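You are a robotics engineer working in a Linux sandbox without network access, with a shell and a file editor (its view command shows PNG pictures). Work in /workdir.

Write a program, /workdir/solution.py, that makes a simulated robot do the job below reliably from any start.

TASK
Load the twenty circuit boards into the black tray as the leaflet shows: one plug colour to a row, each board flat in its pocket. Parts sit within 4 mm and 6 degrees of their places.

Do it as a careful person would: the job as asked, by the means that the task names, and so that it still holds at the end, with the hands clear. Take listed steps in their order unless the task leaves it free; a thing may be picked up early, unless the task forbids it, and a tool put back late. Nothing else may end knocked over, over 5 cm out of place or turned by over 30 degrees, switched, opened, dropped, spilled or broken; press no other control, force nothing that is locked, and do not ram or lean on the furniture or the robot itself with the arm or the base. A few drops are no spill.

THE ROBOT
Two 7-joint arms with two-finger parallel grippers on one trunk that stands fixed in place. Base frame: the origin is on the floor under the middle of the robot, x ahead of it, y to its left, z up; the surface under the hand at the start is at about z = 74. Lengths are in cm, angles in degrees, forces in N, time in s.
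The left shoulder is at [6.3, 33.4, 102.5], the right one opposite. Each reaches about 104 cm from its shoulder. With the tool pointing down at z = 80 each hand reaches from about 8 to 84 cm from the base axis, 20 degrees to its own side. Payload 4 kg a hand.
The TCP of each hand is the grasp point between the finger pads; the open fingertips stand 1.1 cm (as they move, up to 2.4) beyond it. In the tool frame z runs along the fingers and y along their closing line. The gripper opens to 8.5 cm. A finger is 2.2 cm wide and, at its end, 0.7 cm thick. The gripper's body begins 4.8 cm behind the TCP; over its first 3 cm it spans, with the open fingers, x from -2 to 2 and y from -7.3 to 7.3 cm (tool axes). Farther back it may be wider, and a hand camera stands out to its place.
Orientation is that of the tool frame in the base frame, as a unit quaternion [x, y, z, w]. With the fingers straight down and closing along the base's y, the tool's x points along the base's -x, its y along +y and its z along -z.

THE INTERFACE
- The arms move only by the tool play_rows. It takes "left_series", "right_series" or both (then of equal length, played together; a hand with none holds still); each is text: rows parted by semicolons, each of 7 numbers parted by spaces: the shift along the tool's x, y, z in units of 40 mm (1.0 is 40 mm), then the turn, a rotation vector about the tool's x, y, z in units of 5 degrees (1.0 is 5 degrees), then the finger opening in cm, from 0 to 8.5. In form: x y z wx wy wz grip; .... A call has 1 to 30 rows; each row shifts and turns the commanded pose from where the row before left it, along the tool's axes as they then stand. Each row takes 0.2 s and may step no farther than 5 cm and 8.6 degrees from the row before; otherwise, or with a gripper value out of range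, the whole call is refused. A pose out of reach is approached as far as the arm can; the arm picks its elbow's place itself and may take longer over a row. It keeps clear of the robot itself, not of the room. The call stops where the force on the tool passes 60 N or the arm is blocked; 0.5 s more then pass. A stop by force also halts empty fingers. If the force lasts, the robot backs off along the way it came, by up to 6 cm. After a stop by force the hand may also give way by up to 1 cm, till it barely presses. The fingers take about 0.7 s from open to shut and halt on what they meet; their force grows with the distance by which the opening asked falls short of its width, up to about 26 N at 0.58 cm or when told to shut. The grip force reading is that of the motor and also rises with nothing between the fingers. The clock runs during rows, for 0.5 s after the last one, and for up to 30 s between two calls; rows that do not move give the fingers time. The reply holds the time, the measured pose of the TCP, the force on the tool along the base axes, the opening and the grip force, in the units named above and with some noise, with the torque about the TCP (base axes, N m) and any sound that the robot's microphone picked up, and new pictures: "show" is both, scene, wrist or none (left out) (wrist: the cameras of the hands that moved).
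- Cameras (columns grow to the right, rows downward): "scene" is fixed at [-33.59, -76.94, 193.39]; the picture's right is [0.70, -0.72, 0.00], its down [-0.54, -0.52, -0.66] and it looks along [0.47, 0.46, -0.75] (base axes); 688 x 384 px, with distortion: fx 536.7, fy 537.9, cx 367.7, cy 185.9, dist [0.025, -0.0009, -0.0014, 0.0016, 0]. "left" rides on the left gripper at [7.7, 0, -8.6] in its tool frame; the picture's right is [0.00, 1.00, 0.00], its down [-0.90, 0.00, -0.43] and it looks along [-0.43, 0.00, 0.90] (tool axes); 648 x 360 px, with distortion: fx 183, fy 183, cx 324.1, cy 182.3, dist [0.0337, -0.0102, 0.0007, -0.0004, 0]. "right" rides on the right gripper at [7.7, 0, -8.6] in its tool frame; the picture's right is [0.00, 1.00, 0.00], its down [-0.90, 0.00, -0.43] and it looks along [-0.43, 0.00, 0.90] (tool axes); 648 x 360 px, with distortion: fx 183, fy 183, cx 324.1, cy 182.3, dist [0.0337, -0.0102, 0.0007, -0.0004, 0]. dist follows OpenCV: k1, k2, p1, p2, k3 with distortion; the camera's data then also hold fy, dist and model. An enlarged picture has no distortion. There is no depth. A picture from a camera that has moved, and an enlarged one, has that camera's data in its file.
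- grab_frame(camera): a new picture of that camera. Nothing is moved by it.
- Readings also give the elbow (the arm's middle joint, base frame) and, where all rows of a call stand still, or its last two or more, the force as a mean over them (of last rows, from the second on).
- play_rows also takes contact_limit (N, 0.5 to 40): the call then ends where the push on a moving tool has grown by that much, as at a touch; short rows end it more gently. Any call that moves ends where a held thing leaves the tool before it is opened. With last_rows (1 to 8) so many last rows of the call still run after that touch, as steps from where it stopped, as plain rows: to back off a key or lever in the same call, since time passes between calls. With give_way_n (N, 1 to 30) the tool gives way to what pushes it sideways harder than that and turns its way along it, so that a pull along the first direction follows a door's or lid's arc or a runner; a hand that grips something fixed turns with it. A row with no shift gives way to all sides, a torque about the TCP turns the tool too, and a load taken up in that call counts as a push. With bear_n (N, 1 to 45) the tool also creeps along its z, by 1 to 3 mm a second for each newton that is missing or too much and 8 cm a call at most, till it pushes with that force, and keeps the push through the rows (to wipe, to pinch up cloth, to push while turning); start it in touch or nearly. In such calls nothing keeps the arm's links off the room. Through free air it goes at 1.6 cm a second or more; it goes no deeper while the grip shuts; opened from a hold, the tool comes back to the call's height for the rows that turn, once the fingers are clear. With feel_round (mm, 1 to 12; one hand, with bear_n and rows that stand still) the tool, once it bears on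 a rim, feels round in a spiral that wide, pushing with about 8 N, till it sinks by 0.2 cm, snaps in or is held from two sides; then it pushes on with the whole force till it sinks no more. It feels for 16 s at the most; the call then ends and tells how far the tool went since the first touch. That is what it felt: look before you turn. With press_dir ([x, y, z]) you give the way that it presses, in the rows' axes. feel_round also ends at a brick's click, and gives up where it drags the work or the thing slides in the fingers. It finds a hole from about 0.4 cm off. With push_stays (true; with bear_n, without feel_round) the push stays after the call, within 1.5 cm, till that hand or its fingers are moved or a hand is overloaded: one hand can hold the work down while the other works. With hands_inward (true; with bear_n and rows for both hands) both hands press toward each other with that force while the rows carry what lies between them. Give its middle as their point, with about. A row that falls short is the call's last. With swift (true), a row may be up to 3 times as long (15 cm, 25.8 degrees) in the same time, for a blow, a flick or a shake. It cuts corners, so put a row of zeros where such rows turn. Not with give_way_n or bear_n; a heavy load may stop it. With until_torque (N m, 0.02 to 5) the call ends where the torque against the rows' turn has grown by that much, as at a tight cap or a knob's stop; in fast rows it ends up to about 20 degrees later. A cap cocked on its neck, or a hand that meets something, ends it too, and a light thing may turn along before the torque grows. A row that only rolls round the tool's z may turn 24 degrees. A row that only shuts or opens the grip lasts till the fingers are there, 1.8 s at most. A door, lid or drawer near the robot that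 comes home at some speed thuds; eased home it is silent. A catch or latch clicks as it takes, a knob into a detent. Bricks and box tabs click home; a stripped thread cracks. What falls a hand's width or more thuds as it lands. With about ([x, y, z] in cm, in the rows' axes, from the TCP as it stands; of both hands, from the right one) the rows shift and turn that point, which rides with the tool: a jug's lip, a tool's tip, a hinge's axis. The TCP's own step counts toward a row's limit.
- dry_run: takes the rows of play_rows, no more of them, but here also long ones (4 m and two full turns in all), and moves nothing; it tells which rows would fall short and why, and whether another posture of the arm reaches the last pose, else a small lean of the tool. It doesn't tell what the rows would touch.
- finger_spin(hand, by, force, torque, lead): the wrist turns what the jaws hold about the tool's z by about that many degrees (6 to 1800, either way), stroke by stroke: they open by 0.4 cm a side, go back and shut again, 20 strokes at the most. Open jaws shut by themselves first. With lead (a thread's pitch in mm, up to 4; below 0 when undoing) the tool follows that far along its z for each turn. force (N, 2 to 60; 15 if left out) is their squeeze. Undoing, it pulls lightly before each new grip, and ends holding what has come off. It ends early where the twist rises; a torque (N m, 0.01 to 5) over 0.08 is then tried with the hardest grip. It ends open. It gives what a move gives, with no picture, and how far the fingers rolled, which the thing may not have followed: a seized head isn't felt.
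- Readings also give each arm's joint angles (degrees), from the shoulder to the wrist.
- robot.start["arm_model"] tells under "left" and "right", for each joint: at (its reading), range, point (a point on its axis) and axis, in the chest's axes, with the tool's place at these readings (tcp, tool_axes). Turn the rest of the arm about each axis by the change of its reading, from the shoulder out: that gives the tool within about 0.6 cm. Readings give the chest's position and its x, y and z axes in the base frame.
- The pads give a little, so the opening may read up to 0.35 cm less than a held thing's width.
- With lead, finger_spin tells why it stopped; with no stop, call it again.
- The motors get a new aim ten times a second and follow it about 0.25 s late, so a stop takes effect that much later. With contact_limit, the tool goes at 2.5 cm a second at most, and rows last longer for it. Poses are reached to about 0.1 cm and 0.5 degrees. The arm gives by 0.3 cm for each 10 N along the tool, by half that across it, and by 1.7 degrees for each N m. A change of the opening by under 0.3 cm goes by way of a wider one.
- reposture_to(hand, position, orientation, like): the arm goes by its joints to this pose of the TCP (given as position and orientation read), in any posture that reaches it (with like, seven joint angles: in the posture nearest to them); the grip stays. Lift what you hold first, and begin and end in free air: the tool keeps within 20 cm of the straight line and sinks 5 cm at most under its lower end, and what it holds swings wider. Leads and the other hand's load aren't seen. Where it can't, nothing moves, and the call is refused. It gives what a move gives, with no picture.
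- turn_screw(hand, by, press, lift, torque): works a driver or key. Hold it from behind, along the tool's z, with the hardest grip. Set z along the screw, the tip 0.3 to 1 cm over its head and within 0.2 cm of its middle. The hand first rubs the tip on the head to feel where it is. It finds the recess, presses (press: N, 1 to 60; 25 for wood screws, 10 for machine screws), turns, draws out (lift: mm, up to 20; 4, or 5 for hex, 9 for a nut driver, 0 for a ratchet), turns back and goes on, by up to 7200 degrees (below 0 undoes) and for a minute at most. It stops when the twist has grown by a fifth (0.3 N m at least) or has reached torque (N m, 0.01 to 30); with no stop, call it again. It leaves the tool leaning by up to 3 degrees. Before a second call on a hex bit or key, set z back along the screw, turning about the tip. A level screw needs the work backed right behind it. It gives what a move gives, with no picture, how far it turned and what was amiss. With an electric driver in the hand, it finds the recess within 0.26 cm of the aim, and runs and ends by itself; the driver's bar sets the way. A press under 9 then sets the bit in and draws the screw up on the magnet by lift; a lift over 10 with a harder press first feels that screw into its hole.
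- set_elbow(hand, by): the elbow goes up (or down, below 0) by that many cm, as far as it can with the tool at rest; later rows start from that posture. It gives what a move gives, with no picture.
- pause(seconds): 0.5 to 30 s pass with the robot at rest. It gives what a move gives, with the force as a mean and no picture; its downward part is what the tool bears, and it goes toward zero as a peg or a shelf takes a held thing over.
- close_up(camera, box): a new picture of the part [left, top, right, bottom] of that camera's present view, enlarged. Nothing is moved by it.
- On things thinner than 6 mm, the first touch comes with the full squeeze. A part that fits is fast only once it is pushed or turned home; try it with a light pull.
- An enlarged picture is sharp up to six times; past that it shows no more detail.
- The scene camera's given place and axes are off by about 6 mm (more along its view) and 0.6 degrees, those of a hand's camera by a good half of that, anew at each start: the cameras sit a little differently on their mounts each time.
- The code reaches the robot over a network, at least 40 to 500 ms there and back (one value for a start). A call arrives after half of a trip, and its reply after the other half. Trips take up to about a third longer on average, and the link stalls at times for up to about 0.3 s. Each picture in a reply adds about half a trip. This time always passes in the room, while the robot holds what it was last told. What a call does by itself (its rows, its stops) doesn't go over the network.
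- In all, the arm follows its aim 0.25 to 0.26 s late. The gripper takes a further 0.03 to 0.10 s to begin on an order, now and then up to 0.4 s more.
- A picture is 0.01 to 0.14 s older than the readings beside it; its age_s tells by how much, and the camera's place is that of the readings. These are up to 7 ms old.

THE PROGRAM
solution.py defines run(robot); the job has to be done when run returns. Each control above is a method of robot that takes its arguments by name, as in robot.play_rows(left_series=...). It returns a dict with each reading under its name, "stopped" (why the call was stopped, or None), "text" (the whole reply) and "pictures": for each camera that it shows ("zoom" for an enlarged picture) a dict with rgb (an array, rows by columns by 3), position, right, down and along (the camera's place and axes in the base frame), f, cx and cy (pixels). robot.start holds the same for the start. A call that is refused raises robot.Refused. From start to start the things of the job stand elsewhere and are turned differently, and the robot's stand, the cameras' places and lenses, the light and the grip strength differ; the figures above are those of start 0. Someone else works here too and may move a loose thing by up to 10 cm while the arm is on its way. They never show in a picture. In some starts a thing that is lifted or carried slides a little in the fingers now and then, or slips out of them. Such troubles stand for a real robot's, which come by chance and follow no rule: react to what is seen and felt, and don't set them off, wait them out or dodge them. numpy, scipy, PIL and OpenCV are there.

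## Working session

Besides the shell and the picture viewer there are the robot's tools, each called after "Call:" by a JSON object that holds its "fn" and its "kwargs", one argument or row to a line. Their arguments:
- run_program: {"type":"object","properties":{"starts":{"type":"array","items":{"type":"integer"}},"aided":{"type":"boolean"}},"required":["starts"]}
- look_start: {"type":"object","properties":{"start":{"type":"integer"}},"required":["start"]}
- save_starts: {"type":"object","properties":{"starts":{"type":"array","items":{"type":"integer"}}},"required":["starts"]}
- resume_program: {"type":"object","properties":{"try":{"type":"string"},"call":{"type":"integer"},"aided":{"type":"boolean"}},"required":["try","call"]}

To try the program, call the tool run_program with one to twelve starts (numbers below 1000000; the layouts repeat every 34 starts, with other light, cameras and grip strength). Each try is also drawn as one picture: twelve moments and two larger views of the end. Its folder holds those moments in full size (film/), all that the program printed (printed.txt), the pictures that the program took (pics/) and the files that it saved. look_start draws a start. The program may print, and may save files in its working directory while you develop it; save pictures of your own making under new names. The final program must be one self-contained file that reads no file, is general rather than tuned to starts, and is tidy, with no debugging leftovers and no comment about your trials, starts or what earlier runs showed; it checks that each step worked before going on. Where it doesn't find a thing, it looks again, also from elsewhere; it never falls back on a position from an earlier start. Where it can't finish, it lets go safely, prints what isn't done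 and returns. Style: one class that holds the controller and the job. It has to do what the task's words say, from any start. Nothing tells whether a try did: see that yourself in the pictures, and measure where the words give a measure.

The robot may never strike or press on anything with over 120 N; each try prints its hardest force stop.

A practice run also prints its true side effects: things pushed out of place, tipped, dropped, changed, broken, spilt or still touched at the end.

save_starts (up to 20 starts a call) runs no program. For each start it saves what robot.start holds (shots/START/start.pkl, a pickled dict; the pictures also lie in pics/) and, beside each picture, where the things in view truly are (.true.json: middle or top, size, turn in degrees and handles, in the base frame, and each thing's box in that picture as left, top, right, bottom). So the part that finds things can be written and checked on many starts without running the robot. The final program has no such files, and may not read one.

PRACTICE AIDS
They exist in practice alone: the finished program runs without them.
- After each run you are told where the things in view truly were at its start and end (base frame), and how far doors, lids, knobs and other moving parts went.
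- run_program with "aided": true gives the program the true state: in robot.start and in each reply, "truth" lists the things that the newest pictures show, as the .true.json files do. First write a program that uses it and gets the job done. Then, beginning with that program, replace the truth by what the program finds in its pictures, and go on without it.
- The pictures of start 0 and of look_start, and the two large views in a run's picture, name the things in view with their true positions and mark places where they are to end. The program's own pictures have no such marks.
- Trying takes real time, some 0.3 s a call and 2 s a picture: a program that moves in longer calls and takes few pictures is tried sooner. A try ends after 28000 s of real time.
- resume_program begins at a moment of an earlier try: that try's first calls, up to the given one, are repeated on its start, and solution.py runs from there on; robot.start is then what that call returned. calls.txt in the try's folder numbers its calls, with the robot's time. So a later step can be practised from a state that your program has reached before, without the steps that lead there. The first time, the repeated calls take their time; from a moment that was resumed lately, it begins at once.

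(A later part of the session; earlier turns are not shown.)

```bash
cd /workdir && sed -n 330,680p core.py
```

```text
def spot_tray(views, deck):
    """Where the grid of dark pockets fits the views best: its score (0 to 1) and its pose."""
    step, low, half = 0.25, np.array([5.0, -65.0]), np.array([30.0, 27.0])
    ground = grid(low, (120.0, 65.0), step, deck)
    contrast, seen = 0.0, 0
    for view in views:
        light = np.log(sample(view, view.grey, ground) + 10.0)
        valid = np.isfinite(light)
        mean = blurred(np.nan_to_num(light), 8) / np.maximum(blurred(valid.astype(np.float32), 8), 1e-3)
        contrast, seen = contrast + np.nan_to_num(np.clip((light - mean) / 0.15, -1, 1)), seen + valid
    contrast = (contrast / np.maximum(seen, 1)).astype(np.float32)
    pitch = np.array([ROW_PITCH, COLUMN_PITCH])
    extent = pitch * [len(COLOURS), COLUMNS] / 2
    results = []
    for yaw in np.arange(-20.0, 20.5):
        local = moved(turn(2, -yaw), grid(-half, half, step, 0.0))[..., :2]
        cell = (local + extent) % pitch - pitch / 2
        notch = (cell[..., 0] > POCKET_NOTCH[0]) & (cell[..., 1] < POCKET_NOTCH[1])
        dark = (abs(cell) < POCKET_HALF).all(-1) & ~notch & (abs(local) < extent).all(-1)
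        light = (abs(local) < extent + 0.5).all(-1) & ~dark
        kernel = (light / light.sum() - dark / dark.sum()).astype(np.float32) / 2
        _, score, _, (column, row) = cv2.minMaxLoc(cv2.matchTemplate(contrast, kernel, cv2.TM_CCORR))
        results.append((score, shift(*(low + half + step * np.array([row, column])), deck) @ turn(2, yaw)))
    return max(results, key=lambda result: result[0])


def fit_tray(views, guess):
    """Fits the tray's pose and the errors of both cameras' mounts to the pockets' edges.

    Also gives, for each pocket, the share of its outline that a view confirms."""
    marks, normals = outline(POCKET_HALF, POCKET_NOTCH)
    middles = pocket_middles()
    marks, normals = (middles[:, None] + marks).reshape(-1, 3), np.tile(normals, (len(middles), 1))

    def unpack(values):
        tray = guess @ shift(*values[:3]) @ turn(2, values[3])
        return tray, {"left": nudge(values[4:10]), "right": nudge(values[10:16])}

    def misses(values):
        tray, mounts = unpack(values)
        return [((project(view, moved(tray, marks[found]), view.given @ mounts[view.hand]) - pixels)
                 * across).sum(1) for view, (found, pixels, across) in zip(views, edges)]

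    values = np.zeros(16)
    for reach in (1.2, 0.8, 0.5, 0.3, 0.15, 0.15):
        tray, mounts = unpack(values)
        edges = []
        for view in views:
            view.camera = view.given @ mounts[view.hand]
            edges.append(find_edges(view, view.grey, moved(tray, marks), normals @ tray[:3, :3].T, reach, 20))
        values = least_squares(lambda v: np.concatenate(misses(v) + [v[4:]]), values,
                               loss="cauchy", f_scale=max(0.3, 3 * reach - 0.3), max_nfev=30).x
    confirmed = np.zeros(len(marks), bool)
    for (found, _, _), miss in zip(edges, misses(values)):
        confirmed[found] |= abs(miss) < 0.7
    return (*unpack(values), confirmed.reshape(len(middles), -1).mean(1))


def spot_easel(views, low, high, table):
    """The foot of a bright sheet that stands across an area of the mat: a pose on it, or None."""
    middle, half = (low + high) / 2, (high - low) / 2
    best, foot = 0.3, None
    for yaw in np.arange(-15.0, 15.5):
        frame = shift(*middle, table) @ turn(2, yaw)
        ground = moved(frame, grid(-half, half, 0.4, 0.0))
        red = np.array([np.log(sample(view, view.rgb[..., 0], ground) + 10.0) for view in views])
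        rises = np.median(np.nan_to_num(red[:, 2:] - red[:, :-2]).max(0), axis=1)
        if rises.max() > best:
            first = np.argmax(rises > 0.8 * rises.max())
            best, foot = rises.max(), frame @ shift(0.4 * (first + 1) - half[0], 0.0, 0.0)
    return foot


def spot_boards(view, middle, level, least=0.5):
    """Rough poses of the boards that lie at a level around a place, each with a score (0 to 1)."""
    step, half = 0.2, np.array([4.4, 4.4])
    ground = grid(middle[:2] - 32.0, middle[:2] + 32.0, step, level + BOARD_TOP)
    window = grid(-half, half, step, 0.0)
    body = np.mean(BODY, 0) * [1, 1, 0]
    green, grey = sample(view, greenness(view.rgb), ground), np.log(sample(view, view.grey, ground) + 10.0)
    channels = []
    for image, radius, floor in ((np.nan_to_num(green, nan=0.04), 4.4, 0.02), (np.nan_to_num(grey), 2.8, 0.05)):
        image = blurred(image, 0.8)
        disc = np.linalg.norm(window, axis=-1) <= radius
        weight = (disc / disc.sum()).astype(np.float32)
        variance = cv2.filter2D(image ** 2, -1, weight) - cv2.filter2D(image, -1, weight) ** 2
        channels.append((image, disc, np.sqrt(np.maximum(variance, 0) + floor ** 2)))
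    yaws, scores = np.arange(0.0, 360.0, 6.0), []
    for yaw in yaws:
        local = moved(turn(2, -yaw), window) + body
        dark = inside(local, CHIP) | inside(local, COIL)
        bright = (inside(local, CHIP, 0.2) | inside(local, CERAMICS[0]) | inside(local, CERAMICS[1])) & ~dark
        covered = dark | bright | inside(local, PLUG, 0.3) | np.any([inside(local, c) for c in CAPACITORS], 0)
        drawings = ((inside(local, BODY) | inside(local, TAB)) & ~covered, 0.4 * bright - dark)
        score = 0.0
        for drawing, (image, disc, spread) in zip(drawings, channels):
            drawing = blurred(drawing.astype(np.float32), 1.1)
            kernel = disc * (drawing - drawing[disc].mean()) / drawing[disc].std() / disc.sum()
            score = score + cv2.filter2D(image, -1, kernel.astype(np.float32)) / spread / 2
        scores.append(score)
    best, which = np.max(scores, 0), np.argmax(scores, 0)
    best[cv2.dilate(np.isnan(grey).astype(np.uint8), channels[0][1].astype(np.uint8)) > 0] = 0
    found = []
    while best.max() > least:
        at = np.unravel_index(best.argmax(), best.shape)
        found.append((best[at], shift(*ground[at][:2], level) @ turn(2, yaws[which[at]]) @ shift(*-body)))
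        best[np.linalg.norm(ground - ground[at], axis=-1) < 4.5] = 0
    return found


def plug_shades(view, pose):
    """How much redder and how much lighter than its board a plug looks."""
    top = moved(pose, grid(np.add(PLUG[0], 0.12)[:2], np.add(PLUG[1], -0.12)[:2], 0.13, PLUG[1][2] - 0.3))
    board = moved(pose, grid((-4.0, -2.0), (0.5, 2.5), 0.2, BOARD_TOP))
    shades = []
    for points in (top, board):
        rgb = np.stack([sample(view, view.rgb[..., i], points).ravel() for i in range(3)], -1)
        shades.append(rgb[np.isfinite(rgb[:, 0])])
    plug, board = shades
    if len(plug) < top[..., 0].size / 2 or not len(board):
        return None
    board = board[greenness(board) >= np.percentile(greenness(board), 70)]
    difference = np.log(np.median(plug, 0) + 10.0) - np.log(np.median(board, 0) + 10.0)
    return difference[0] - difference[2], difference.mean()


def plug_colour(view, pose):
    shades = plug_shades(view, pose)
    if shades is None:
        return None
    redder, lighter = shades
    if redder > 0.25:
        return "orange"
    if redder < -0.48:
        return "blue"
    return "white" if lighter > -0.05 else "black"


def learn_pattern(view, guess):
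    """Takes the print of a board that lies flat, squared up by its outline. None if that is not seen."""
    marks, normals = outline(BOARD_HALF, BOARD_NOTCH)
    free = marks[:, 0] < PLUG[0][0] - 0.5
    marks, normals, pose = marks[free] + [0.0, 0.0, BOARD_TOP], normals[free], guess
    green = view.rgb @ np.float32([-0.3, 1.0, -0.7])

    def misses(values):
        return ((project(view, moved(pose @ shift(*values[:2], 0.0) @ turn(2, values[2]), marks[found]))
                 - pixels) * across).sum(1)

    for reach in (0.7, 0.3, 0.15):
        found, pixels, across = find_edges(view, green, moved(pose, marks), -normals @ pose[:3, :3].T, reach, 30)
        if found.mean() < 0.7:
            return None
        fit = least_squares(misses, np.zeros(3), loss="cauchy", f_scale=4 * reach)
        pose = pose @ shift(*fit.x[:2], 0.0) @ turn(2, fit.x[2])
    if (abs(fit.fun) < 1.2).sum() < 0.8 * len(marks):
        return None
    half = np.array(BOARD_HALF)
    points = grid(-half, half, PATTERN_STEP, BOARD_TOP)
    image = sample(view, view.grey, moved(pose, points))
    if np.isnan(image).any():
        return None
    flat = (inside(points, BODY) | inside(points, TAB)) & (points[..., 0] < PLUG[0][0] - 0.4)
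    features = find_features(image, points, flat)
    for part in (COIL, *CAPACITORS, *CERAMICS):
        flat &= ~inside(points, part)
    size = 2 * round(PATCH_HALF / PATTERN_STEP) + 1
    usable = cv2.erode((flat & ~inside(points, CHIP)).astype(np.uint8), np.ones((size + 2,) * 2), borderValue=0)
    patches = []
    for row, column in np.argwhere(usable):
        if usable[row, column]:
            cv2.circle(usable, (int(column), int(row)), size // 2, 0, -1)
            patches.append((points[row, column], cv2.getRectSubPix(image, (size, size), (float(column), float(row)))))
    return SimpleNamespace(patches=patches, features=features)


def find_features(image, points, mask):
    """Distinct spots of a squared-up image: their points and their descriptors."""
    image = np.nan_to_num(image)
    image = np.clip(128 + 2 * (image - blurred(image, 12)), 0, 255).astype(np.uint8)
    spots, descriptors = cv2.SIFT_create(contrastThreshold=0.02).detectAndCompute(image, mask.astype(np.uint8))
    return np.array([points[round(spot.pt[1]), round(spot.pt[0])] for spot in spots]), descriptors


def solve_pose(view, start, points, pixels, expected, slack, tolerance):
    """The pose that puts points at their pixels, and which of them it fits within the tolerance (cm)."""
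    unit = tolerance * view.focal / np.linalg.norm(start[:3, 3] - view.camera[:3, 3])

    def misses(step):
        return np.r_[(project(view, moved(expected @ nudge(step), points)) - pixels).ravel() / unit, step / slack]

    fit = least_squares(misses, between(expected, start), loss="cauchy", f_scale=0.4,
                        x_scale=[1, 1, 1, 15, 15, 15], max_nfev=40)
    return expected @ nudge(fit.x), np.linalg.norm(fit.fun[:-6].reshape(-1, 2), axis=1) < 1


def match_features(view, pattern, guess, slack):
    """A better guess of a board's pose from the features of its print, or None."""
    points = grid((-8.0, -6.4), (5.6, 6.4), PATTERN_STEP, BOARD_TOP)
    image = sample(view, view.grey, moved(guess, points))
    places, descriptors = find_features(image, points, np.isfinite(image))
    if len(places) < 6:
        return None
    known, known_descriptors = pattern.features
    pairs = [(best.trainIdx, best.queryIdx)
             for best, second in cv2.BFMatcher().knnMatch(descriptors, known_descriptors, k=2)
             if best.distance < 0.82 * second.distance]
    if len(pairs) < 6:
        return None
    known, places = known[[a for a, _ in pairs]], places[[b for _, b in pairs]]
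    affine, agree = cv2.estimateAffine2D(np.float32(known[:, :2]), np.float32(places[:, :2]),
                                         ransacReprojThreshold=0.2)
    if affine is None or agree.sum() < 6:
        return None
    agree = agree.ravel() > 0
    start = guess @ shift(*affine[:, 2], 0.0) @ turn(2, yaw_of(affine))
    return solve_pose(view, start, known[agree], project(view, moved(guess, places[agree])), start, slack, 0.15)[0]


def match_patches(view, pattern, guess, slack):
    """Refines a board's pose by small patches of its print. Gives it and how many patches agree."""
    pose, agree = guess, []
    for reach, tolerance in ((0.48, 0.2), (0.28, 0.08), (0.2, 0.04)):
        half = np.full(2, PATCH_HALF + reach)
        window = grid(-half, half, PATTERN_STEP, 0.0)
        points, places = [], []
        for point, patch in pattern.patches:
            image = np.nan_to_num(sample(view, view.grey, moved(pose, point + window)))
            scores = cv2.matchTemplate(blurred(image, 0.7), blurred(patch, 0.8), cv2.TM_CCOEFF_NORMED)
            _, best, _, (column, row) = cv2.minMaxLoc(scores)
            if best > 0.6 and 0 < min(row, column) and max(row, column) < len(scores) - 1:
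                sides = np.array([scores[[row - 1, row + 1], column], scores[row, [column - 1, column + 1]]])
                peak = [row, column] + (sides[:, 1] - sides[:, 0]) / (4 * best - 2 * sides.sum(1) + 1e-6)
                points.append(point)
                places.append(point + np.r_[peak * PATTERN_STEP - reach, 0.0])
        if len(points) < 5:
            return guess, 0
        pose, agree = solve_pose(view, pose, points, project(view, moved(pose, places)), guess, slack, tolerance)
    return pose, int(np.sum(agree))


def fit_board(view, pattern, guess, slack=(4.0, 4.0, 4.0, 60.0, 60.0, 60.0)):
    """The pose of the board that a close view shows at or near the guess, or None."""
    pose, count = match_patches(view, pattern, guess, slack)
    if count < 0.6 * len(pattern.patches):
        better = match_features(view, pattern, guess, slack)
        if better is not None:
            pose, count = max((pose, count), match_patches(view, pattern, better, slack), key=lambda fit: fit[1])
    return pose if count >= 7 else None


# ---------------------------------------------------------------- the controller and the job

class TrayLoader:
    def __init__(self, robot):
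        self.robot = robot
        self.readings = dict(robot.start)
        self.arms = {hand: arm_geometry(robot.start["arm_model"][hand], robot.start["chest position"])
                     for hand in HANDS}
        self.opening = dict.fromkeys(HANDS, FULL_OPENING)
        self.mounts = dict.fromkeys(HANDS, np.eye(4))
        self.parked = set()
        self.grips = grip_table()
        self.table = TABLE_GUESS
        self.tray = None
        self.seats = None      # the pose of a board in each pocket
        self.easels = []
        self.pattern = None
        self.boards = []       # those that lie somewhere: pose, colour, pocket, score, failed grips
        self.held = None       # the one in a hand: board, hand, width, grip (the tool in the board frame)

    # -------- moving

    def tool(self, hand):
        pose = shift(*self.readings[hand + "_position"])
        pose[:3, :3] = Rotation.from_quat(self.readings[hand + "_orientation"]).as_matrix()
        return pose

    def rows(self, hand, poses):
        steps = [between(a, b) for a, b in zip([self.tool(hand), *poses], poses)]
        return [" ".join(f"{value:.5f}" for value in (*step[:3] / 4, *step[3:] / 5, self.opening[hand]))
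                for step in steps]

    def follow(self, hand, poses, **options):
        """Plays one row to each pose. False if the move was stopped."""
        rows = self.rows(hand, poses)
        for part in np.array_split(rows, -(-len(rows) // 30)):
            reply = self.robot.play_rows(**{hand + "_series": ";".join(part)}, **options)
            self.readings.update(reply)
            if reply["stopped"]:
                return False
        return True

    def straight(self, hand, goal, stride=3.0, **options):
        return self.follow(hand, paced([self.tool(hand), goal], stride), **options)

    def feel_to(self, hand, goal):
        """Goes slowly to the goal and stops at a touch."""
        return self.straight(hand, goal, 0.5, contact_limit=6)

    def settle(self, hand, goal, points, tolerance):
        """Corrects the tool until points that ride with it stand over their places."""
        for _ in range(4):
            error = moved(self.tool(hand), points) - moved(goal, points)
            if abs(error[:, :2]).max() < tolerance and abs(error[:, 2]).max() < 0.2:
                break
            if not self.straight(hand, goal):
                return False
        return True

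    def set_fingers(self, hand, opening):
        self.opening[hand] = opening
        self.follow(hand, [self.tool(hand)] * 2)

    def height_map(self, without=None):
        """The height of whatever stands on each spot of the table."""
        ground = grid(MAP_LOW, MAP_HIGH, MAP_STEP, self.table)
        heights = ground[..., 2].astype(np.float32)
        for foot in self.easels:
            local = moved(np.linalg.inv(foot), ground)
            heights += np.clip((local[..., 0] + 0.6) * EASEL_SLOPE, 0, EASEL_HEIGHT) * (abs(local[..., 1]) < 23)
        blocks = [(shift(*arm.shoulder), ((-5.0, -5.0, 0.0), (5.0, 5.0, 0.0)), 1.0) for arm in self.arms.values()]
        if self.tray is not None:
            (x_in, y_in), (x_out, y_out) = RIM_INNER, RIM_OUTER
            blocks.append((self.tray, ((-x_out, -y_out, 0.0), (x_out, y_out, 0.0)), 0.0))
            for frame in (self.tray, self.tray @ turn(2, 180.0)):
                blocks.append((frame, ((x_in, -y_out, 0.0), (x_out, y_out, RIM_HEIGHT)), 0.1))
                blocks.append((frame, ((-x_out, y_in, 0.0), (x_out, y_out, RIM_HEIGHT)), 0.1))
        for board in self.boards:
            if board is not without:
                blocks += [(board.pose, box, 0.2) for box in (BODY, TAB, PLUG, *CAPACITORS)]
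        for frame, box, margin in blocks:
            points = moved(frame, corners(box, margin))
            cells = np.int32(np.round((points[:, :2] - MAP_LOW) / MAP_STEP)).clip(0, np.array(heights.shape) - 1)
            (top, left), (bottom, right) = cells.min(0), cells.max(0) + 1
            area = heights[top:bottom, left:right]
            shape = cv2.convexHull(np.int32(cells - [top, left])[:, ::-1].copy())
            np.maximum(area, cv2.fillConvexPoly(np.zeros_like(area), shape, points[:, 2].max()), out=area)
        return heights

    @staticmethod
    def clearance(heights, poses, points):
        """For each pose, how far points that ride with it stay above the height map."""
        flat, gaps = np.float32(poses.reshape(-1, 4, 4)), []
        for part in np.array_split(flat, len(flat) // 500 + 1):
            x, y, z = np.swapaxes(part[:, :3, :3] @ np.float32(points.T) + part[:, :3, 3:], 0, 1)
            rows = np.int32((x - MAP_LOW[0]) / MAP_STEP + 0.5).clip(0, heights.shape[0] - 1)
            columns = np.int32((y - MAP_LOW[1]) / MAP_STEP + 0.5).clip(0, heights.shape[1] - 1)
            gaps.append((z - heights[rows, columns]).min(1))
        return np.concatenate(gaps).reshape(poses.shape[:-2])
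```

```bash
cd /workdir && sed -n 680,1100p core.py; cat t4.py; cat truthall.py; cat mont.py
```

```text
    def ways(self, hand, goal):
        """Ways from above the tool to above the goal that clear everything, the shortest first."""
        arm, start = self.arms[hand], self.tool(hand)
        joints = self.readings[hand + "_joint angles"] * arm.senses
        twists = []
        for pose, angles in ((start, joints), (goal, posture(arm, goal).joints * arm.senses)):
            wound = -angles[6] - angles[4] * max(np.cos(np.radians(angles[5])), 0.0)
            twists.append(wound + wrap(twist_of(arm, pose) - wound) + bearing(wrist_of(arm, pose)))
        yaw = twists[1] - twists[0]
        points = hand_points(0.0, FULL_OPENING)
        if self.held and self.held.hand == hand:
            board = np.vstack([skin(BODY, 1.5), skin(TAB, 1.5)])
            points = np.vstack([points, moved(np.linalg.inv(self.held.grip), board)])
        heights = cv2.dilate(self.height_map(), np.ones((15, 15), np.uint8))
        for upright in (None, False, True):
            if upright is None:
                way = sweep(arm, start, goal, yaw, 49)
            else:
                first, last = drawn_in(arm, start, upright), drawn_in(arm, goal, upright)
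                way = np.concatenate([sweep(arm, start, first, 0.0, 9)[:-1], sweep(arm, first, last, yaw, 33),
                                      sweep(arm, last, goal, 0.0, 9)[1:]])
            lowest = (way[:, 2, :3] @ points.T).min(1) + way[:, 2, 3]
            level = (lowest + 1.5 - self.clearance(heights, way, points)).max()
            yield raised(way, np.maximum(level - lowest, 0.0))

    def travel(self, hand, goal, may_reposture=True):
        """Up, across and down to the goal, with the other hand out of the way. True if it got there."""
        self.parked.discard(hand)
        for way in self.ways(hand, goal):
            check = self.robot.dry_run(**{hand + "_series": ";".join(self.rows(hand, [*way[::2], goal]))})
            if "fall short" not in check["text"]:
                poses = paced([self.tool(hand), way[0]], 3.0) + paced(way) + paced([way[-1], goal], 3.0)
                if not self.follow(hand, poses):
                    return False
                self.raise_elbow(hand)
                if near(self.tool(hand), goal, 1.0, 3.0):
                    return True
                break
        return may_reposture and self.reposture(hand, goal) and self.travel(hand, goal, False)

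    def raise_elbow(self, hand):
        wanted = posture(self.arms[hand], self.tool(hand))
        sag = float(wanted.elbow_height) - self.readings[hand + "_elbow"][2]
        if sag > 8.0 and np.isfinite(wanted.cost):
            try:
                self.readings.update(self.robot.set_elbow(hand=hand, by=round(min(sag, 20.0), 1)))
            except self.robot.Refused:
                pass

    def reposture(self, hand, goal):
        """Unwinds the arm, high above the table, into the posture that suits the goal."""
        arm, start = self.arms[hand], self.tool(hand)
        first, last = (raised(drawn_in(arm, pose, True), self.table + 26.0 - pose[2, 3]) for pose in (start, goal))
        clear = raised(start, max(self.table + 14.0 - start[2, 3], 0.0))
        if not self.follow(hand, paced([start, clear], 3.0) + paced(sweep(arm, clear, first, 0.0, 9))):
            return False
        try:
            reply = self.robot.reposture_to(hand=hand, position=last[:3, 3].tolist(),
                                            orientation=Rotation.from_matrix(last[:3, :3]).as_quat().tolist(),
                                            like=posture(arm, last).joints.tolist())
        except self.robot.Refused:
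            return False
        self.readings.update(reply)
        return not reply["stopped"]

    def park(self, hand):
        if hand not in self.parked:
            x, y, _ = self.arms[hand].shoulder
            rest = shift(x, y, self.table + 26.0) @ turn(2, SIDE[hand] * 40.0) @ shift(42.0, 0.0, 0.0)
            if self.travel(hand, rest @ turn(2, 180.0) @ DOWN):
                self.parked.add(hand)

    def go(self, hand, goal):
        self.park(HANDS[1 - HANDS.index(hand)])
        return self.travel(hand, goal)

    # -------- looking

    def picture(self, hand, box=CLEAR_VIEW):
        shot = self.robot.close_up(camera=hand, box=list(box))["pictures"]["zoom"]
        given = shift(*shot["position"])
        given[:3, :3] = Rotation.from_matrix(np.c_[shot["right"], shot["down"], shot["along"]]).as_matrix()
        rgb = np.asarray(shot["rgb"], np.float32)
        return SimpleNamespace(hand=hand, rgb=rgb, grey=rgb.mean(2), given=given, camera=given @ self.mounts[hand],
                               focal=shot["f"], centre=np.array([shot["cx"], shot["cy"]]))

    def picture_of(self, hand, pose, margin=1.5):
        """An enlarged picture of the place of a board."""
        first = self.robot.start["pictures"][hand]
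        axes = Rotation.from_quat(self.robot.start[hand + "_orientation"]).as_matrix()
        mount = shift(*CAMERA_MOUNT)
        mount[:3, :3] = axes.T @ np.c_[first["right"], first["down"], first["along"]]
        lens = SimpleNamespace(camera=self.tool(hand) @ mount @ self.mounts[hand], focal=first["f"],
                               centre=np.array([first["cx"], first["cy"]]))
        pixels = project(lens, moved(pose, np.vstack([corners(BODY, margin), corners(PLUG, margin / 2)])))
        size = np.array(first["rgb"].shape[1::-1])
        low = np.clip(pixels.min(0), 0, size - 40)
        return self.picture(hand, [int(value) for value in (*low, *np.clip(pixels.max(0), low + 40, size))])

    def face(self, hand, point, distance, twist=None, lean=0.0):
        """Brings a camera to look down on a point, with about the given twist and lean if it can."""
        arm = self.arms[hand]
        leans, twists = np.meshgrid(np.arange(-20.0, 56.0, 5.0), np.arange(-150.0, 151.0, 15.0))
        poses = (shift(*point) @ turn(2, bearing(point - arm.shoulder)) @ turn(1, -leans)
                 @ shift(0.0, 0.0, distance) @ turn(2, 180.0 + twists) @ turn(1, CLEAR_VIEW_LEAN)
                 @ DOWN @ shift(*-np.array(CAMERA_MOUNT)))
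        cost = posture(arm, poses).cost + abs(leans - lean) / 10
        cost += abs(twists - twist_of(arm, self.tool(hand))) / 200 if twist is None else abs(twists - twist) / 30
        cost[self.clearance(self.height_map(), poses, hand_points(0.0, FULL_OPENING)) < 5.0] = np.inf
        self.opening[hand] = FULL_OPENING
        return np.isfinite(cost.min()) and self.go(hand, poses[np.unravel_index(cost.argmin(), cost.shape)])

    def nearest_hand(self, point):
        return min(HANDS, key=lambda hand: np.linalg.norm(point - self.arms[hand].shoulder))

    def find_tray(self):
        """Finds the tray, then views it from several sides to calibrate both cameras on it."""
        deck, overviews = self.table + DECK_HEIGHT, []
        for x, y in ((58.0, 10.0), (50.0, 28.0), (70.0, 18.0)):
            for hand in HANDS:
                if self.face(hand, np.array([x, SIDE[hand] * y, deck]), 40.0, twist=SIDE[hand] * 105):
                    overviews.append(self.picture(hand))
            score, guess = spot_tray(overviews, deck) if overviews else (0.0, None)
            if score < 0.2:
                continue
            self.tray, views = guess, []
            for hand in reversed(HANDS):
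                side = SIDE[hand]
                for along, across, twist, lean in ((-12, 10, 90, -15), (-10, -6, 0, 0), (14, 8, 0, 30),
                                                   (6, -4, -75, 10), (0, 6, -150, 25), (-12, 2, -150, 0)):
                    if self.face(hand, moved(guess, (along, side * across, 0.0)), 23.0, side * twist, lean):
                        views.append(self.picture(hand))
            if all(sum(view.hand == hand for view in views) >= 4 for hand in HANDS):
                tray, mounts, confirmed = fit_tray(views, guess)
                if confirmed.min() > 0.4:
                    self.tray, self.mounts, self.table = tray, mounts, tray[2, 3] - DECK_HEIGHT
                    self.seats = raised(tray @ shift(*pocket_middles().T), -POCKET_DEPTH)
                    return True
        return False

    def over_tray(self, pose, margin=0.0):
        return (abs(between(self.tray, pose)[:2]) < np.add(RIM_OUTER, margin)).all()

    def note_board(self, pose, colour, score):
        """Adds a sighting to the known boards, unless a better one of that board is there."""
        for board in self.boards:
            if np.linalg.norm((moved(board.pose, BODY) - moved(pose, BODY)).mean(0)) < 3.0:
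                if score > board.score and board.pocket is None:
                    board.pose, board.colour, board.score = pose, colour, score
                return
        self.boards.append(SimpleNamespace(pose=pose, colour=colour, score=score, pocket=None, failed=[]))

    def forget(self, board):
        self.boards = [other for other in self.boards if other is not board]

    def scan_table(self, hand, point, distance, twist=None):
        """Looks down on a place and notes the boards that lie on the table there."""
        if not self.face(hand, point, distance, twist):
            return None
        view = self.picture(hand)
        for score, pose in spot_boards(view, point, self.table):
            colour = plug_colour(view, pose)
            if colour and not self.over_tray(pose, 1.0):
                self.note_board(pose, colour, score)
        return view

    def survey(self, offset=0.0):
        """Looks over the table on both sides of the tray for boards, and for the leaflet's easel."""
        middle, easels = self.tray[:2, 3], []
        if not self.easels:
            self.easels = [shift(*(middle + [22.0, side * 44.0]), self.table) for side in SIDE.values()]
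        for hand in HANDS:
            side = SIDE[hand]
            views = [self.scan_table(hand, np.r_[middle + [x + offset, side * (y + offset)], self.table], 35.0,
                                     side * (90.0 - 10 * offset))
                     for x, y in ((-20, 33), (3, 33), (26, 33), (24, 55), (2, 57), (-20, 57))]
            area = np.sort([middle + [10.0, side * 27.0], middle + [40.0, side * 61.0]], axis=0)
            views = [view for view in views if view]
            easels.append(spot_easel(views, *area, self.table) if views else None)
        self.easels = [foot for foot in easels if foot is not None]

    def learn_boards(self):
        """Photographs the print of one board; all close measurements match against it."""
        def handiness(board):
            place = board.pose[:3, 3]
            return abs(np.linalg.norm((place - self.arms[self.nearest_hand(place)].shoulder)[:2]) - 48) / 100 - board.score

        for board in sorted(self.boards, key=handiness)[:6]:
            place = moved(board.pose, (1.0, 0.0, 0.0))
            hand = self.nearest_hand(place)
            if self.face(hand, place, 19.0):
                self.pattern = learn_pattern(self.picture_of(hand, board.pose, 1.0), board.pose)
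                if self.pattern:
                    return True
        return False

    def measure(self, hand, board):
        """Measures a resting board from where the hand stands. False if it is not seen there."""
        view = self.picture_of(hand, board.pose)
        pose = fit_board(view, self.pattern, board.pose)
        if pose is None:
            return False
        for level in self.table + np.array([0.0, DECK_HEIGHT - POCKET_DEPTH, DECK_HEIGHT]):
            if abs(pose[2, 3] - level) < 0.35 and arccos(pose[2, 2]) < 3.5:
                flat = shift(*pose[:2, 3], level) @ turn(2, yaw_of(pose))
                pose = match_patches(view, self.pattern, flat, (4.0, 4.0, 0.02, 0.2, 0.2, 60.0))[0]
        board.pose, board.colour, board.score = pose, plug_colour(view, pose) or board.colour, 1.0
        board.pocket = next((pocket for pocket in self.row_of(board.colour)
                             if near(self.seats[pocket], pose, 0.4, 4.0)), None)
        for other in self.boards:
            if other is not board and near(other.pose, pose, 1.0, 15.0):
                self.forget(other)
        return True

    def search_around(self, hand, place):
        """Looks for boards that have come to lie near a place, on the table or on the tray."""
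        for offset in ((0.0, 0.0), (-8.0, 8.0), (8.0, -8.0)):
            before = len(self.boards)
            point = np.r_[place[:2] + offset, self.table + DECK_HEIGHT * self.over_tray(shift(*place))]
            if not self.face(hand, point, 28.0):
                hand = self.nearest_hand(point)
                continue
            view = self.picture(hand)
            for level, on_tray in ((self.table, False), (self.table + DECK_HEIGHT, True)):
                for score, pose in spot_boards(view, point, level, 0.38):
                    known = any(near(board.pose, raised(pose, board.pose[2, 3] - level), 1.2, 8.0)
                                for board in self.boards)
                    if not known and self.over_tray(pose) == on_tray:
                        board = SimpleNamespace(pose=pose, colour=None, score=score, pocket=None, failed=[])
                        if self.measure(hand, board) and board.colour:
                            self.boards.append(board)
            if len(self.boards) > before:
                return

    def find_again(self, hand, board):
        """Measures a board where it should be, or else looks for it around there."""
        if not self.measure(hand, board):
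            self.forget(board)
            self.search_around(hand, board.pose[:3, 3])
            return False
        return True

    # -------- planning

    @staticmethod
    def row_of(colour):
        return [pocket for pocket in range(len(COLOURS) * COLUMNS) if COLOURS[pocket // COLUMNS] == colour]

    def free_pockets(self, colour):
        return [pocket for pocket in self.row_of(colour) if all(board.pocket != pocket for board in self.boards)]

    def grip_costs(self, hand, heights, poses, count, gap):
        """For boards at the poses, the cost of each of the first grips; infinite where it does not work."""
        arm = self.arms[hand]
        tools = poses[..., None, :, :] @ self.grips.pose[:count]
        lift = np.maximum(self.tray[2, 3] + RIM_HEIGHT + 1.5 - poses[..., None, 2, 3], 4.0)
        cost = np.maximum(posture(arm, tools).cost, posture(arm, raised(tools, lift)).cost)
        for width in np.unique(self.grips.width):
            chosen = np.isfinite(cost) & (self.grips.width[:count] == width)
            if chosen.any():
                gaps = self.clearance(heights, tools[chosen], hand_points(width, width + gap))
                cost[chosen] += np.where(gaps < 0.08, np.inf, 0.0)
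        return cost + self.grips.cost[:count] / 2

    def resting_places(self, heights):
        """Free poses in which a board can be laid down: across the deck's ribs or on the table."""
        spots = [(row * ROW_PITCH, (column + 0.5) * COLUMN_PITCH + 0.3, 0.0)
                 for row in (-1.88, -1.05) for column in (-2, -1, 0, 1)]
        spots += [(x, side * y, -DECK_HEIGHT) for x in (-18, -9, 0) for y in (33, 45) for side in SIDE.values()]
        poses = (self.tray @ shift(*np.array(spots).T)[:, None] @ turn(2, np.arange(0.0, 360.0, 30.0))
                 @ shift(-0.7, 0.0, 0.0)).reshape(-1, 4, 4)
        half = np.add(BOARD_HALF, 0.6)
        return poses[self.clearance(heights, poses, grid(-half, half, 0.4, 0.0).reshape(-1, 3)) > -0.05]

    def plan(self, board):
        """The next leg for a board: a hand, a grip, and a pocket or else a place to lay it down."""
        heights, plain = self.height_map(without=board), self.grips.plain
        pockets = self.free_pockets(board.colour)
        entry = raised(self.seats[pockets], 0.5)
        pick = {hand: self.grip_costs(hand, heights, board.pose, len(self.grips.cost), APPROACH_GAP)
                for hand in HANDS}
        for hand, grip in board.failed:
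            pick[hand] += 3.0 * (abs(self.grips.kind - self.grips.kind[grip]) <= 2)
        place = {hand: self.grip_costs(hand, heights, entry, plain, RELEASE_GAP)
                 + 0.7 * np.arange(len(pockets))[::int(SIDE[hand]), None] for hand in HANDS}
        legs = []

        def offer(hand, cost, targets, pockets):
            total = cost[:, self.grips.kind] + pick[hand]
            target, grip = np.unravel_index(total.argmin(), total.shape)
            legs.append(SimpleNamespace(cost=total.min(), board=board, hand=hand, grip=grip,
                                        target=targets[target], pocket=pockets[target]))

        for hand in HANDS:
            offer(hand, place[hand], self.seats[pockets], pockets)
        places = self.resting_places(heights)
        if min(leg.cost for leg in legs) > 4.5 and len(places):
            rest = {hand: self.grip_costs(hand, heights, places, plain, APPROACH_GAP) for hand in HANDS}
            onward = np.min([(rest[hand] + place[hand].min(0)).min(1) for hand in HANDS], 0)
            for hand in HANDS:
                offer(hand, rest[hand] + onward[:, None] + 3.0, places, [None] * len(places))
        return min(legs, key=lambda leg: leg.cost)

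    # -------- handling

    def holding(self):
        held = self.held
        return -0.6 < self.readings[held.hand + "_opening"] - held.width < 0.7

    def measure_held(self):
        """Finds how the board sits in the fingers. False if it is not seen there."""
        if not self.holding():
            return False
        held = self.held
        tool = self.tool(held.hand)
        view = self.picture_of(held.hand, tool @ np.linalg.inv(held.grip))
        pivot = shift(0.0, 0.0, fingertip(held.width) - 0.5)
        for swing in (0.0, 25.0, -25.0, 50.0, -50.0):
            guess = tool @ pivot @ turn(1, swing) @ np.linalg.inv(held.grip @ pivot)
            pose = fit_board(view, self.pattern, guess)
            if pose is not None and np.linalg.norm(moved(pose, PLUG).mean(0) - (tool @ pivot)[:3, 3]) < 2.2:
                held.grip = np.linalg.inv(pose) @ tool
                return True
        return False

    def pick(self, leg):
        """Grips a board by its plug and lifts it. False if the leg has to be planned anew."""
        hand, board, grip, width = leg.hand, leg.board, self.grips.pose[leg.grip], self.grips.width[leg.grip]
        expected, colour = board.pose, board.colour
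        self.opening[hand] = FULL_OPENING
        if not self.go(hand, raised(board.pose @ grip, 4.0)):
            board.failed.append((hand, leg.grip))
            return False
        if not self.find_again(hand, board):
            return False
        if board.colour != colour or board.pocket is not None or not near(expected, board.pose, 0.8, 8.0):
            return False
        goal = board.pose @ grip
        self.opening[hand] = width + APPROACH_GAP
        arrived = (self.settle(hand, board.pose @ raised(grip, 1.8), [(0.0, 0.0, 2.0)], 0.15)
                   and (self.feel_to(hand, goal) or near(self.tool(hand), goal, 0.3, 2.0)))
        if not arrived:
            self.straight(hand, raised(self.tool(hand), 3.0))
            board.failed.append((hand, leg.grip))
            self.search_around(hand, board.pose[:3, 3])
            return False
        self.set_fingers(hand, width - SQUEEZE)
        self.forget(board)
        self.held = SimpleNamespace(board=board, hand=hand, width=width,
                                    grip=np.linalg.inv(board.pose) @ self.tool(hand))
        if self.holding() and self.straight(hand, raised(goal, 3.0), 1.5) and self.measure_held():
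            return True
        board.failed.append((hand, leg.grip))
        if self.holding():
            self.feel_to(hand, goal)
        self.release()
        return False

    def lower(self, leg):
        """Lines the held board up over its target and lowers it there. False if it did not go in."""
        hand, held = leg.hand, self.held
        surface = leg.target[2, 3] if leg.pocket is None else self.tray[2, 3]
        above = raised(leg.target, surface - leg.target[2, 3])
        outline_points = moved(np.linalg.inv(held.grip), np.vstack([corners(BODY), corners(TAB)]))
        if not (self.straight(hand, raised(above, 1.3) @ held.grip)
                and self.settle(hand, raised(above, 0.4) @ held.grip, outline_points, 0.09)):
            return False
        goal = leg.target @ held.grip
        gap = self.clearance(self.height_map(), goal, hand_points(held.width, held.width + RELEASE_GAP))
        self.feel_to(hand, raised(goal, max(0.15 - gap, 0.05)))
        if not self.measure_held():
            return False
        pose = self.tool(hand) @ np.linalg.inv(held.grip)
        highest = moved(pose, np.vstack([corners(BODY), corners(TAB)]) * [1, 1, 0])[:, 2].max()
        return highest < surface + (0.6 if leg.pocket is None else -0.2)

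    def deliver(self, leg):
        """Carries the held board to the leg's target and lets go of it there."""
        hand, held = leg.hand, self.held
        hover = raised(leg.target, 3.0 + POCKET_DEPTH * (leg.pocket is not None))
        for _ in range(3):
            if self.go(hand, hover @ held.grip) and self.measure_held() and self.lower(leg):
                break
            if not self.holding():
                break
        else:
            held.board.failed.append((hand, leg.grip))
            if self.go(hand, raised(held.board.pose, 3.0) @ held.grip):
                self.feel_to(hand, held.board.pose @ held.grip)
        self.release()

    def release(self):
        """Lets go, backs off and looks where the board has come to rest."""
        held, hand, board = self.held, self.held.hand, self.held.board
        board.pose = self.tool(hand) @ np.linalg.inv(held.grip)
        self.set_fingers(hand, max(held.width, self.readings[hand + "_opening"]) + RELEASE_GAP)
        self.held = None
        self.straight(hand, raised(self.tool(hand), 4.5))
        self.set_fingers(hand, FULL_OPENING)
        self.boards.append(board)
        self.find_again(hand, board)

    # -------- the job

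    def load_row(self, colour):
        for _ in range(8 * COLUMNS):
            loose = [board for board in self.boards if board.colour == colour and board.pocket is None]
            if not loose or not self.free_pockets(colour):
                return
            loose.sort(key=lambda board: (len(board.failed) // 3, not self.over_tray(board.pose),
                                          self.nearest_hand(board.pose[:3, 3]) in self.parked, board.pose[0, 3]))
            leg = next((leg for leg in map(self.plan, loose) if np.isfinite(leg.cost)), None)
            if leg is None:
                return
            if self.pick(leg):
                self.deliver(leg)

    def check_tray(self):
        """Looks at every loaded board once more."""
        for colour in COLOURS:
import pickle,time
from core import *
import vis1
from truthall import truth
def mkview(p,M):
    g=vis1.campose(p);rgb=np.asarray(p['rgb'],np.float32)
    return SimpleNamespace(hand=p['hand'],rgb=rgb,grey=rgb.mean(2),given=g,camera=g@M[p['hand']],focal=p['f'],centre=np.array([p['cx'],p['cy']]))
I=dict.fromkeys(HANDS,np.eye(4))
for s in (4,8,12,17):
    P=pickle.load(open(f'runs/007_start{s}/mypics.pkl','rb'))
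    V=[mkview(p,I) for k,p in P.items() if '_t' in k];t=time.time()
    sc,g=spot_tray(V,78.5);t1=time.time();T,M,c=fit_tray(V,g);print(s,sc,between(np.eye(4),T),c.min(),t1-t,time.time()-t1)
    TR=[(shift(*t['centre'][:2],74)@turn(2,t['yaw']+90),t['name'][:-11]) for t in truth(s)]
    for h in HANDS:
        V=[mkview(P[h+k],M) for k in('_s0','_s1')];side=SIDE[h];m=T[:2,3]
        e=spot_easel(V,*np.sort([m+[10,side*27],m+[40,side*61]],axis=0),74);print('easel',None if e is None else between(T,e))
        t=time.time();F=spot_boards(V[0],np.r_[m+[0,side*45]],74,.3);o=[]
        for sc,p in F:
            tr=min(TR,key=lambda q:np.linalg.norm(between(q[0],p)[:2]));d=between(tr[0],p)
            o.append('%.2f %s'%(sc,plug_colour(V[0],p))+(' %s %.1f %.0f'%(tr[1][:3],np.hypot(*d[:2]),d[5]) if np.hypot(*d[:2])<5 else ''))
        print(' | '.join(o),'%.1fs'%(time.time()-t))
    pat=None
    for k,p in P.items():
        if '_b' in k:
            v=mkview(p,M);tr=min(TR,key=lambda q:np.linalg.norm(q[0][:2,3]-v.camera[:2,3]))
            if np.linalg.norm(tr[0][:2,3]-v.camera[:2,3])>2: continue
            if pat is None: pat=learn_pattern(v,tr[0]@nudge([.2,-.2,0,0,0,3]));print('pattern',pat and (len(pat.patches),len(pat.features[0])));continue
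            t=time.time();f=fit_board(v,pat,tr[0]@nudge([1,-1,.5,5,5,30]))
            print(k,None if f is None else (between(tr[0],f),match_patches(v,pat,f,(4,4,4,60,60,60))[1],np.array(plug_shades(v,f))),'%.2f'%(time.time()-t))
import json,glob,numpy as np
def truth(s):
    T={}
    for f in glob.glob(f'shots/{s}/pics/*.true.json'):
        for t in json.load(open(f))['things']:
            T[(t['name'],tuple(t['centre']))]=t
    return list(T.values())
if __name__=='__main__':
    for s in range(34):
        T=truth(s); c=np.array([t['centre'] for t in T])
        L=c[c[:,1]>5];R=c[c[:,1]<=5]
        D=np.linalg.norm(c[:,None,:2]-c[None,:,:2],axis=2)+np.eye(len(c))*99
        print(s,len(T),len(L),len(R),'L',L.min(0),L.max(0),'R',R.min(0),R.max(0),'dmin %.1f'%D.min(),max(t['tilt'] for t in T), ''.join(sorted(t['name'][:3][-1] for t in T if t['centre'][1]>5)))
import cv2,numpy as np,sys
def mont(ims,cols,out,scale=1):
    h=max(i.shape[0] for i in ims);w=max(i.shape[1] for i in ims)
    rows=-(-len(ims)//cols); o=np.zeros((rows*(h+2),cols*(w+2),3),np.uint8)
    for k,i in enumerate(ims):
        if i.ndim==2:i=np.dstack([i]*3)
        r,c=divmod(k,cols); o[r*(h+2):r*(h+2)+i.shape[0],c*(w+2):c*(w+2)+i.shape[1]]=i
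    if scale!=1:o=cv2.resize(o,None,fx=scale,fy=scale,interpolation=cv2.INTER_AREA if scale<1 else cv2.INTER_CUBIC)
    cv2.imwrite(out,o)
if __name__=='__main__':
    mont([cv2.imread(f) for f in sys.argv[3:]],int(sys.argv[1]),'v/a.png',float(sys.argv[2]))
```

```bash
cd /workdir && sed -n 1095,1140p core.py; cat solution.py | head -80; ls; ls runs
```

```text
            if self.pick(leg):
                self.deliver(leg)

    def check_tray(self):
        """Looks at every loaded board once more."""
        for colour in COLOURS:
            middle = self.seats[self.row_of(colour), :3, 3].mean(0)
            hand = self.nearest_hand(middle)
            row = [board for board in self.boards if board.pocket in self.row_of(colour)]
            if row and self.face(hand, middle, 24.0):
                for board in [board for board in row if not self.measure(hand, board)]:
                    self.face(hand, board.pose[:3, 3], 22.0)
                    self.find_again(hand, board)

    def work(self):
        """Does the job. Gives what is not done, or None."""
        if not self.find_tray():
            return "the tray was not found, no board is loaded"
        self.survey()
        if not self.learn_boards():
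            return "no board was recognised, none is loaded"
        for colour in COLOURS:
            self.load_row(colour)
        self.check_tray()
        missing = [f"{len(self.free_pockets(colour))} {colour}" for colour in COLOURS if self.free_pockets(colour)]
        return "boards missing from their row: " + ", ".join(missing) if missing else None

    def run(self):
        undone = self.work()
        for hand in HANDS:
            self.park(hand)
        print(f"Not done: {undone}." if undone else "All twenty boards sit in their pockets.")


def run(robot):
    TrayLoader(robot).run()
import pickle
import cv2
import numpy as np
from scipy.spatial.transform import Rotation

HANDS = ("left", "right")
SIDE = {"left": 1.0, "right": -1.0}

def turn(axis, degrees):
    """Poses that turn about the axis 0, 1 or 2."""
    angle = np.radians(np.asarray(degrees, float))
    pose = np.tile(np.eye(4), angle.shape + (1, 1))
    i, j = (axis + 1) % 3, (axis + 2) % 3
    pose[..., i, i] = pose[..., j, j] = np.cos(angle)
    pose[..., j, i] = np.sin(angle)
    pose[..., i, j] = -np.sin(angle)
    return pose

def shift(x, y, z):
    offset = np.stack(np.broadcast_arrays(x, y, z), -1)
    pose = np.tile(np.eye(4), offset.shape[:-1] + (1, 1))
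    pose[..., :3, 3] = offset
    return pose

def nudge(six):
    pose = shift(*six[:3])
    pose[:3, :3] = Rotation.from_rotvec(six[3:], degrees=True).as_matrix()
    return pose

def between(a, b):
    step = np.linalg.inv(a) @ b
    return np.r_[step[:3, 3], Rotation.from_matrix(step[:3, :3]).as_rotvec(degrees=True)]

def wrap(d): return (d + 180.0) % 360.0 - 180.0
DOWN = turn(1, 180)

def zyz(m):
    return np.degrees([np.arctan2(m[..., 1, 2], m[..., 0, 2]), np.arccos(np.clip(m[..., 2, 2], -1, 1)), np.arctan2(m[..., 2, 1], -m[..., 2, 0])])

def upright_arm(model, chest):
    pose, points, signs = np.eye(4), [], []
    for at, point, axis in zip(model["at"], model["point"], model["axis"]):
        points.append(pose[:3, :3] @ point + pose[:3, 3])
        signs.append(np.sign((pose[:3, :3] @ axis).sum()))
        pose = pose @ shift(*point) @ nudge(np.r_[0, 0, 0, -at * np.array(axis)]) @ shift(*-np.array(point))
    return dict(shoulder=np.r_[points[0][:2], points[1][2]] + chest, upper=points[3][2] - points[1][2], fore=points[5][2] - points[3][2],
                hand=(pose[:3, :3] @ model["tcp"] + pose[:3, 3])[2] - points[5][2], signs=np.array(signs), range=np.array(model["range"]),
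                tool=pose[:3, :3] @ np.array(model["tool_axes"]).T)

def joint_angles(arm, poses, swivel):
    reach = poses[..., :3, 3] - arm["hand"] * poses[..., :3, 2] - arm["shoulder"]
    span, a, b = np.linalg.norm(reach, axis=-1), arm["upper"], arm["fore"]
    acos = lambda v: np.degrees(np.arccos(np.clip(v, -1, 1)))
    elbow = acos((span ** 2 - a * a - b * b) / (2 * a * b))
    upper = (turn(2, np.degrees(np.arctan2(reach[..., 1], reach[..., 0]))) @ turn(1, acos(reach[..., 2] / span)) @ turn(2, swivel)
             @ turn(1, -acos((a * a + span ** 2 - b * b) / (2 * a * span))))
    q1, q2, q3 = zyz(upper)
    back = np.abs(q3) > 90
    q1, q2, q3 = wrap(q1 + 180 * back), np.where(back, -q2, q2), wrap(q3 + 180 * back)
    wrist = np.swapaxes((upper @ turn(1, elbow))[..., :3, :3], -1, -2) @ poses[..., :3, :3] @ arm["tool"].T
    return np.stack(np.broadcast_arrays(q1, q2, q3, elbow, *zyz(wrist)), -1) * arm["signs"]

class Y:
    def __init__(s, robot):
        s.robot = robot; s.state = dict(robot.start); s.pics = {}
        s.arms = {h: upright_arm(robot.start["arm_model"][h], robot.start["chest position"]) for h in HANDS}
        s.grip = {h: 8.5 for h in HANDS}; s.cmd = {h: s.tool(h) for h in HANDS}
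    def tool(s, h):
        pose = shift(*s.state[h + "_position"]); pose[:3, :3] = Rotation.from_quat(s.state[h + "_orientation"]).as_matrix(); return pose
    def swivel(s, h):
        sw = np.arange(-90, 91.); q = joint_angles(s.arms[h], s.tool(h), sw)
        i = np.abs(wrap(q - s.state[h + "_joint angles"]))[:, 4:].sum(1).argmin(); return sw[i], q[i].round(0)
    def follow(s, h, poses, **kw):
        at = s.tool(h); rows = []
        for p in poses:
            d = between(at, p); at = p; s.cmd[h] = s.cmd[h] @ nudge(d)
            rows.append(' '.join('%.5f' % v for v in [*d[:3] / 4, *d[3:] / 5, s.grip[h]]))
        for i in range(0, len(rows), 30):
            r = s.robot.play_rows(**{h + '_series': ';'.join(rows[i:i + 30])}, **kw); s.state.update(r)
            if r['stopped']: break
cal7.pkl
core.py
geo.py
lib0.py
lib1.py
mont.py
pics
runs
shots
solution.py
start0
t2.py
t3.py
t4.py
trayfind0.py
trays0.pkl
truthall.py
v
vis1.py
003_start0
004_start0
006_start5
007_start12
007_start17
007_start4
007_start8
```

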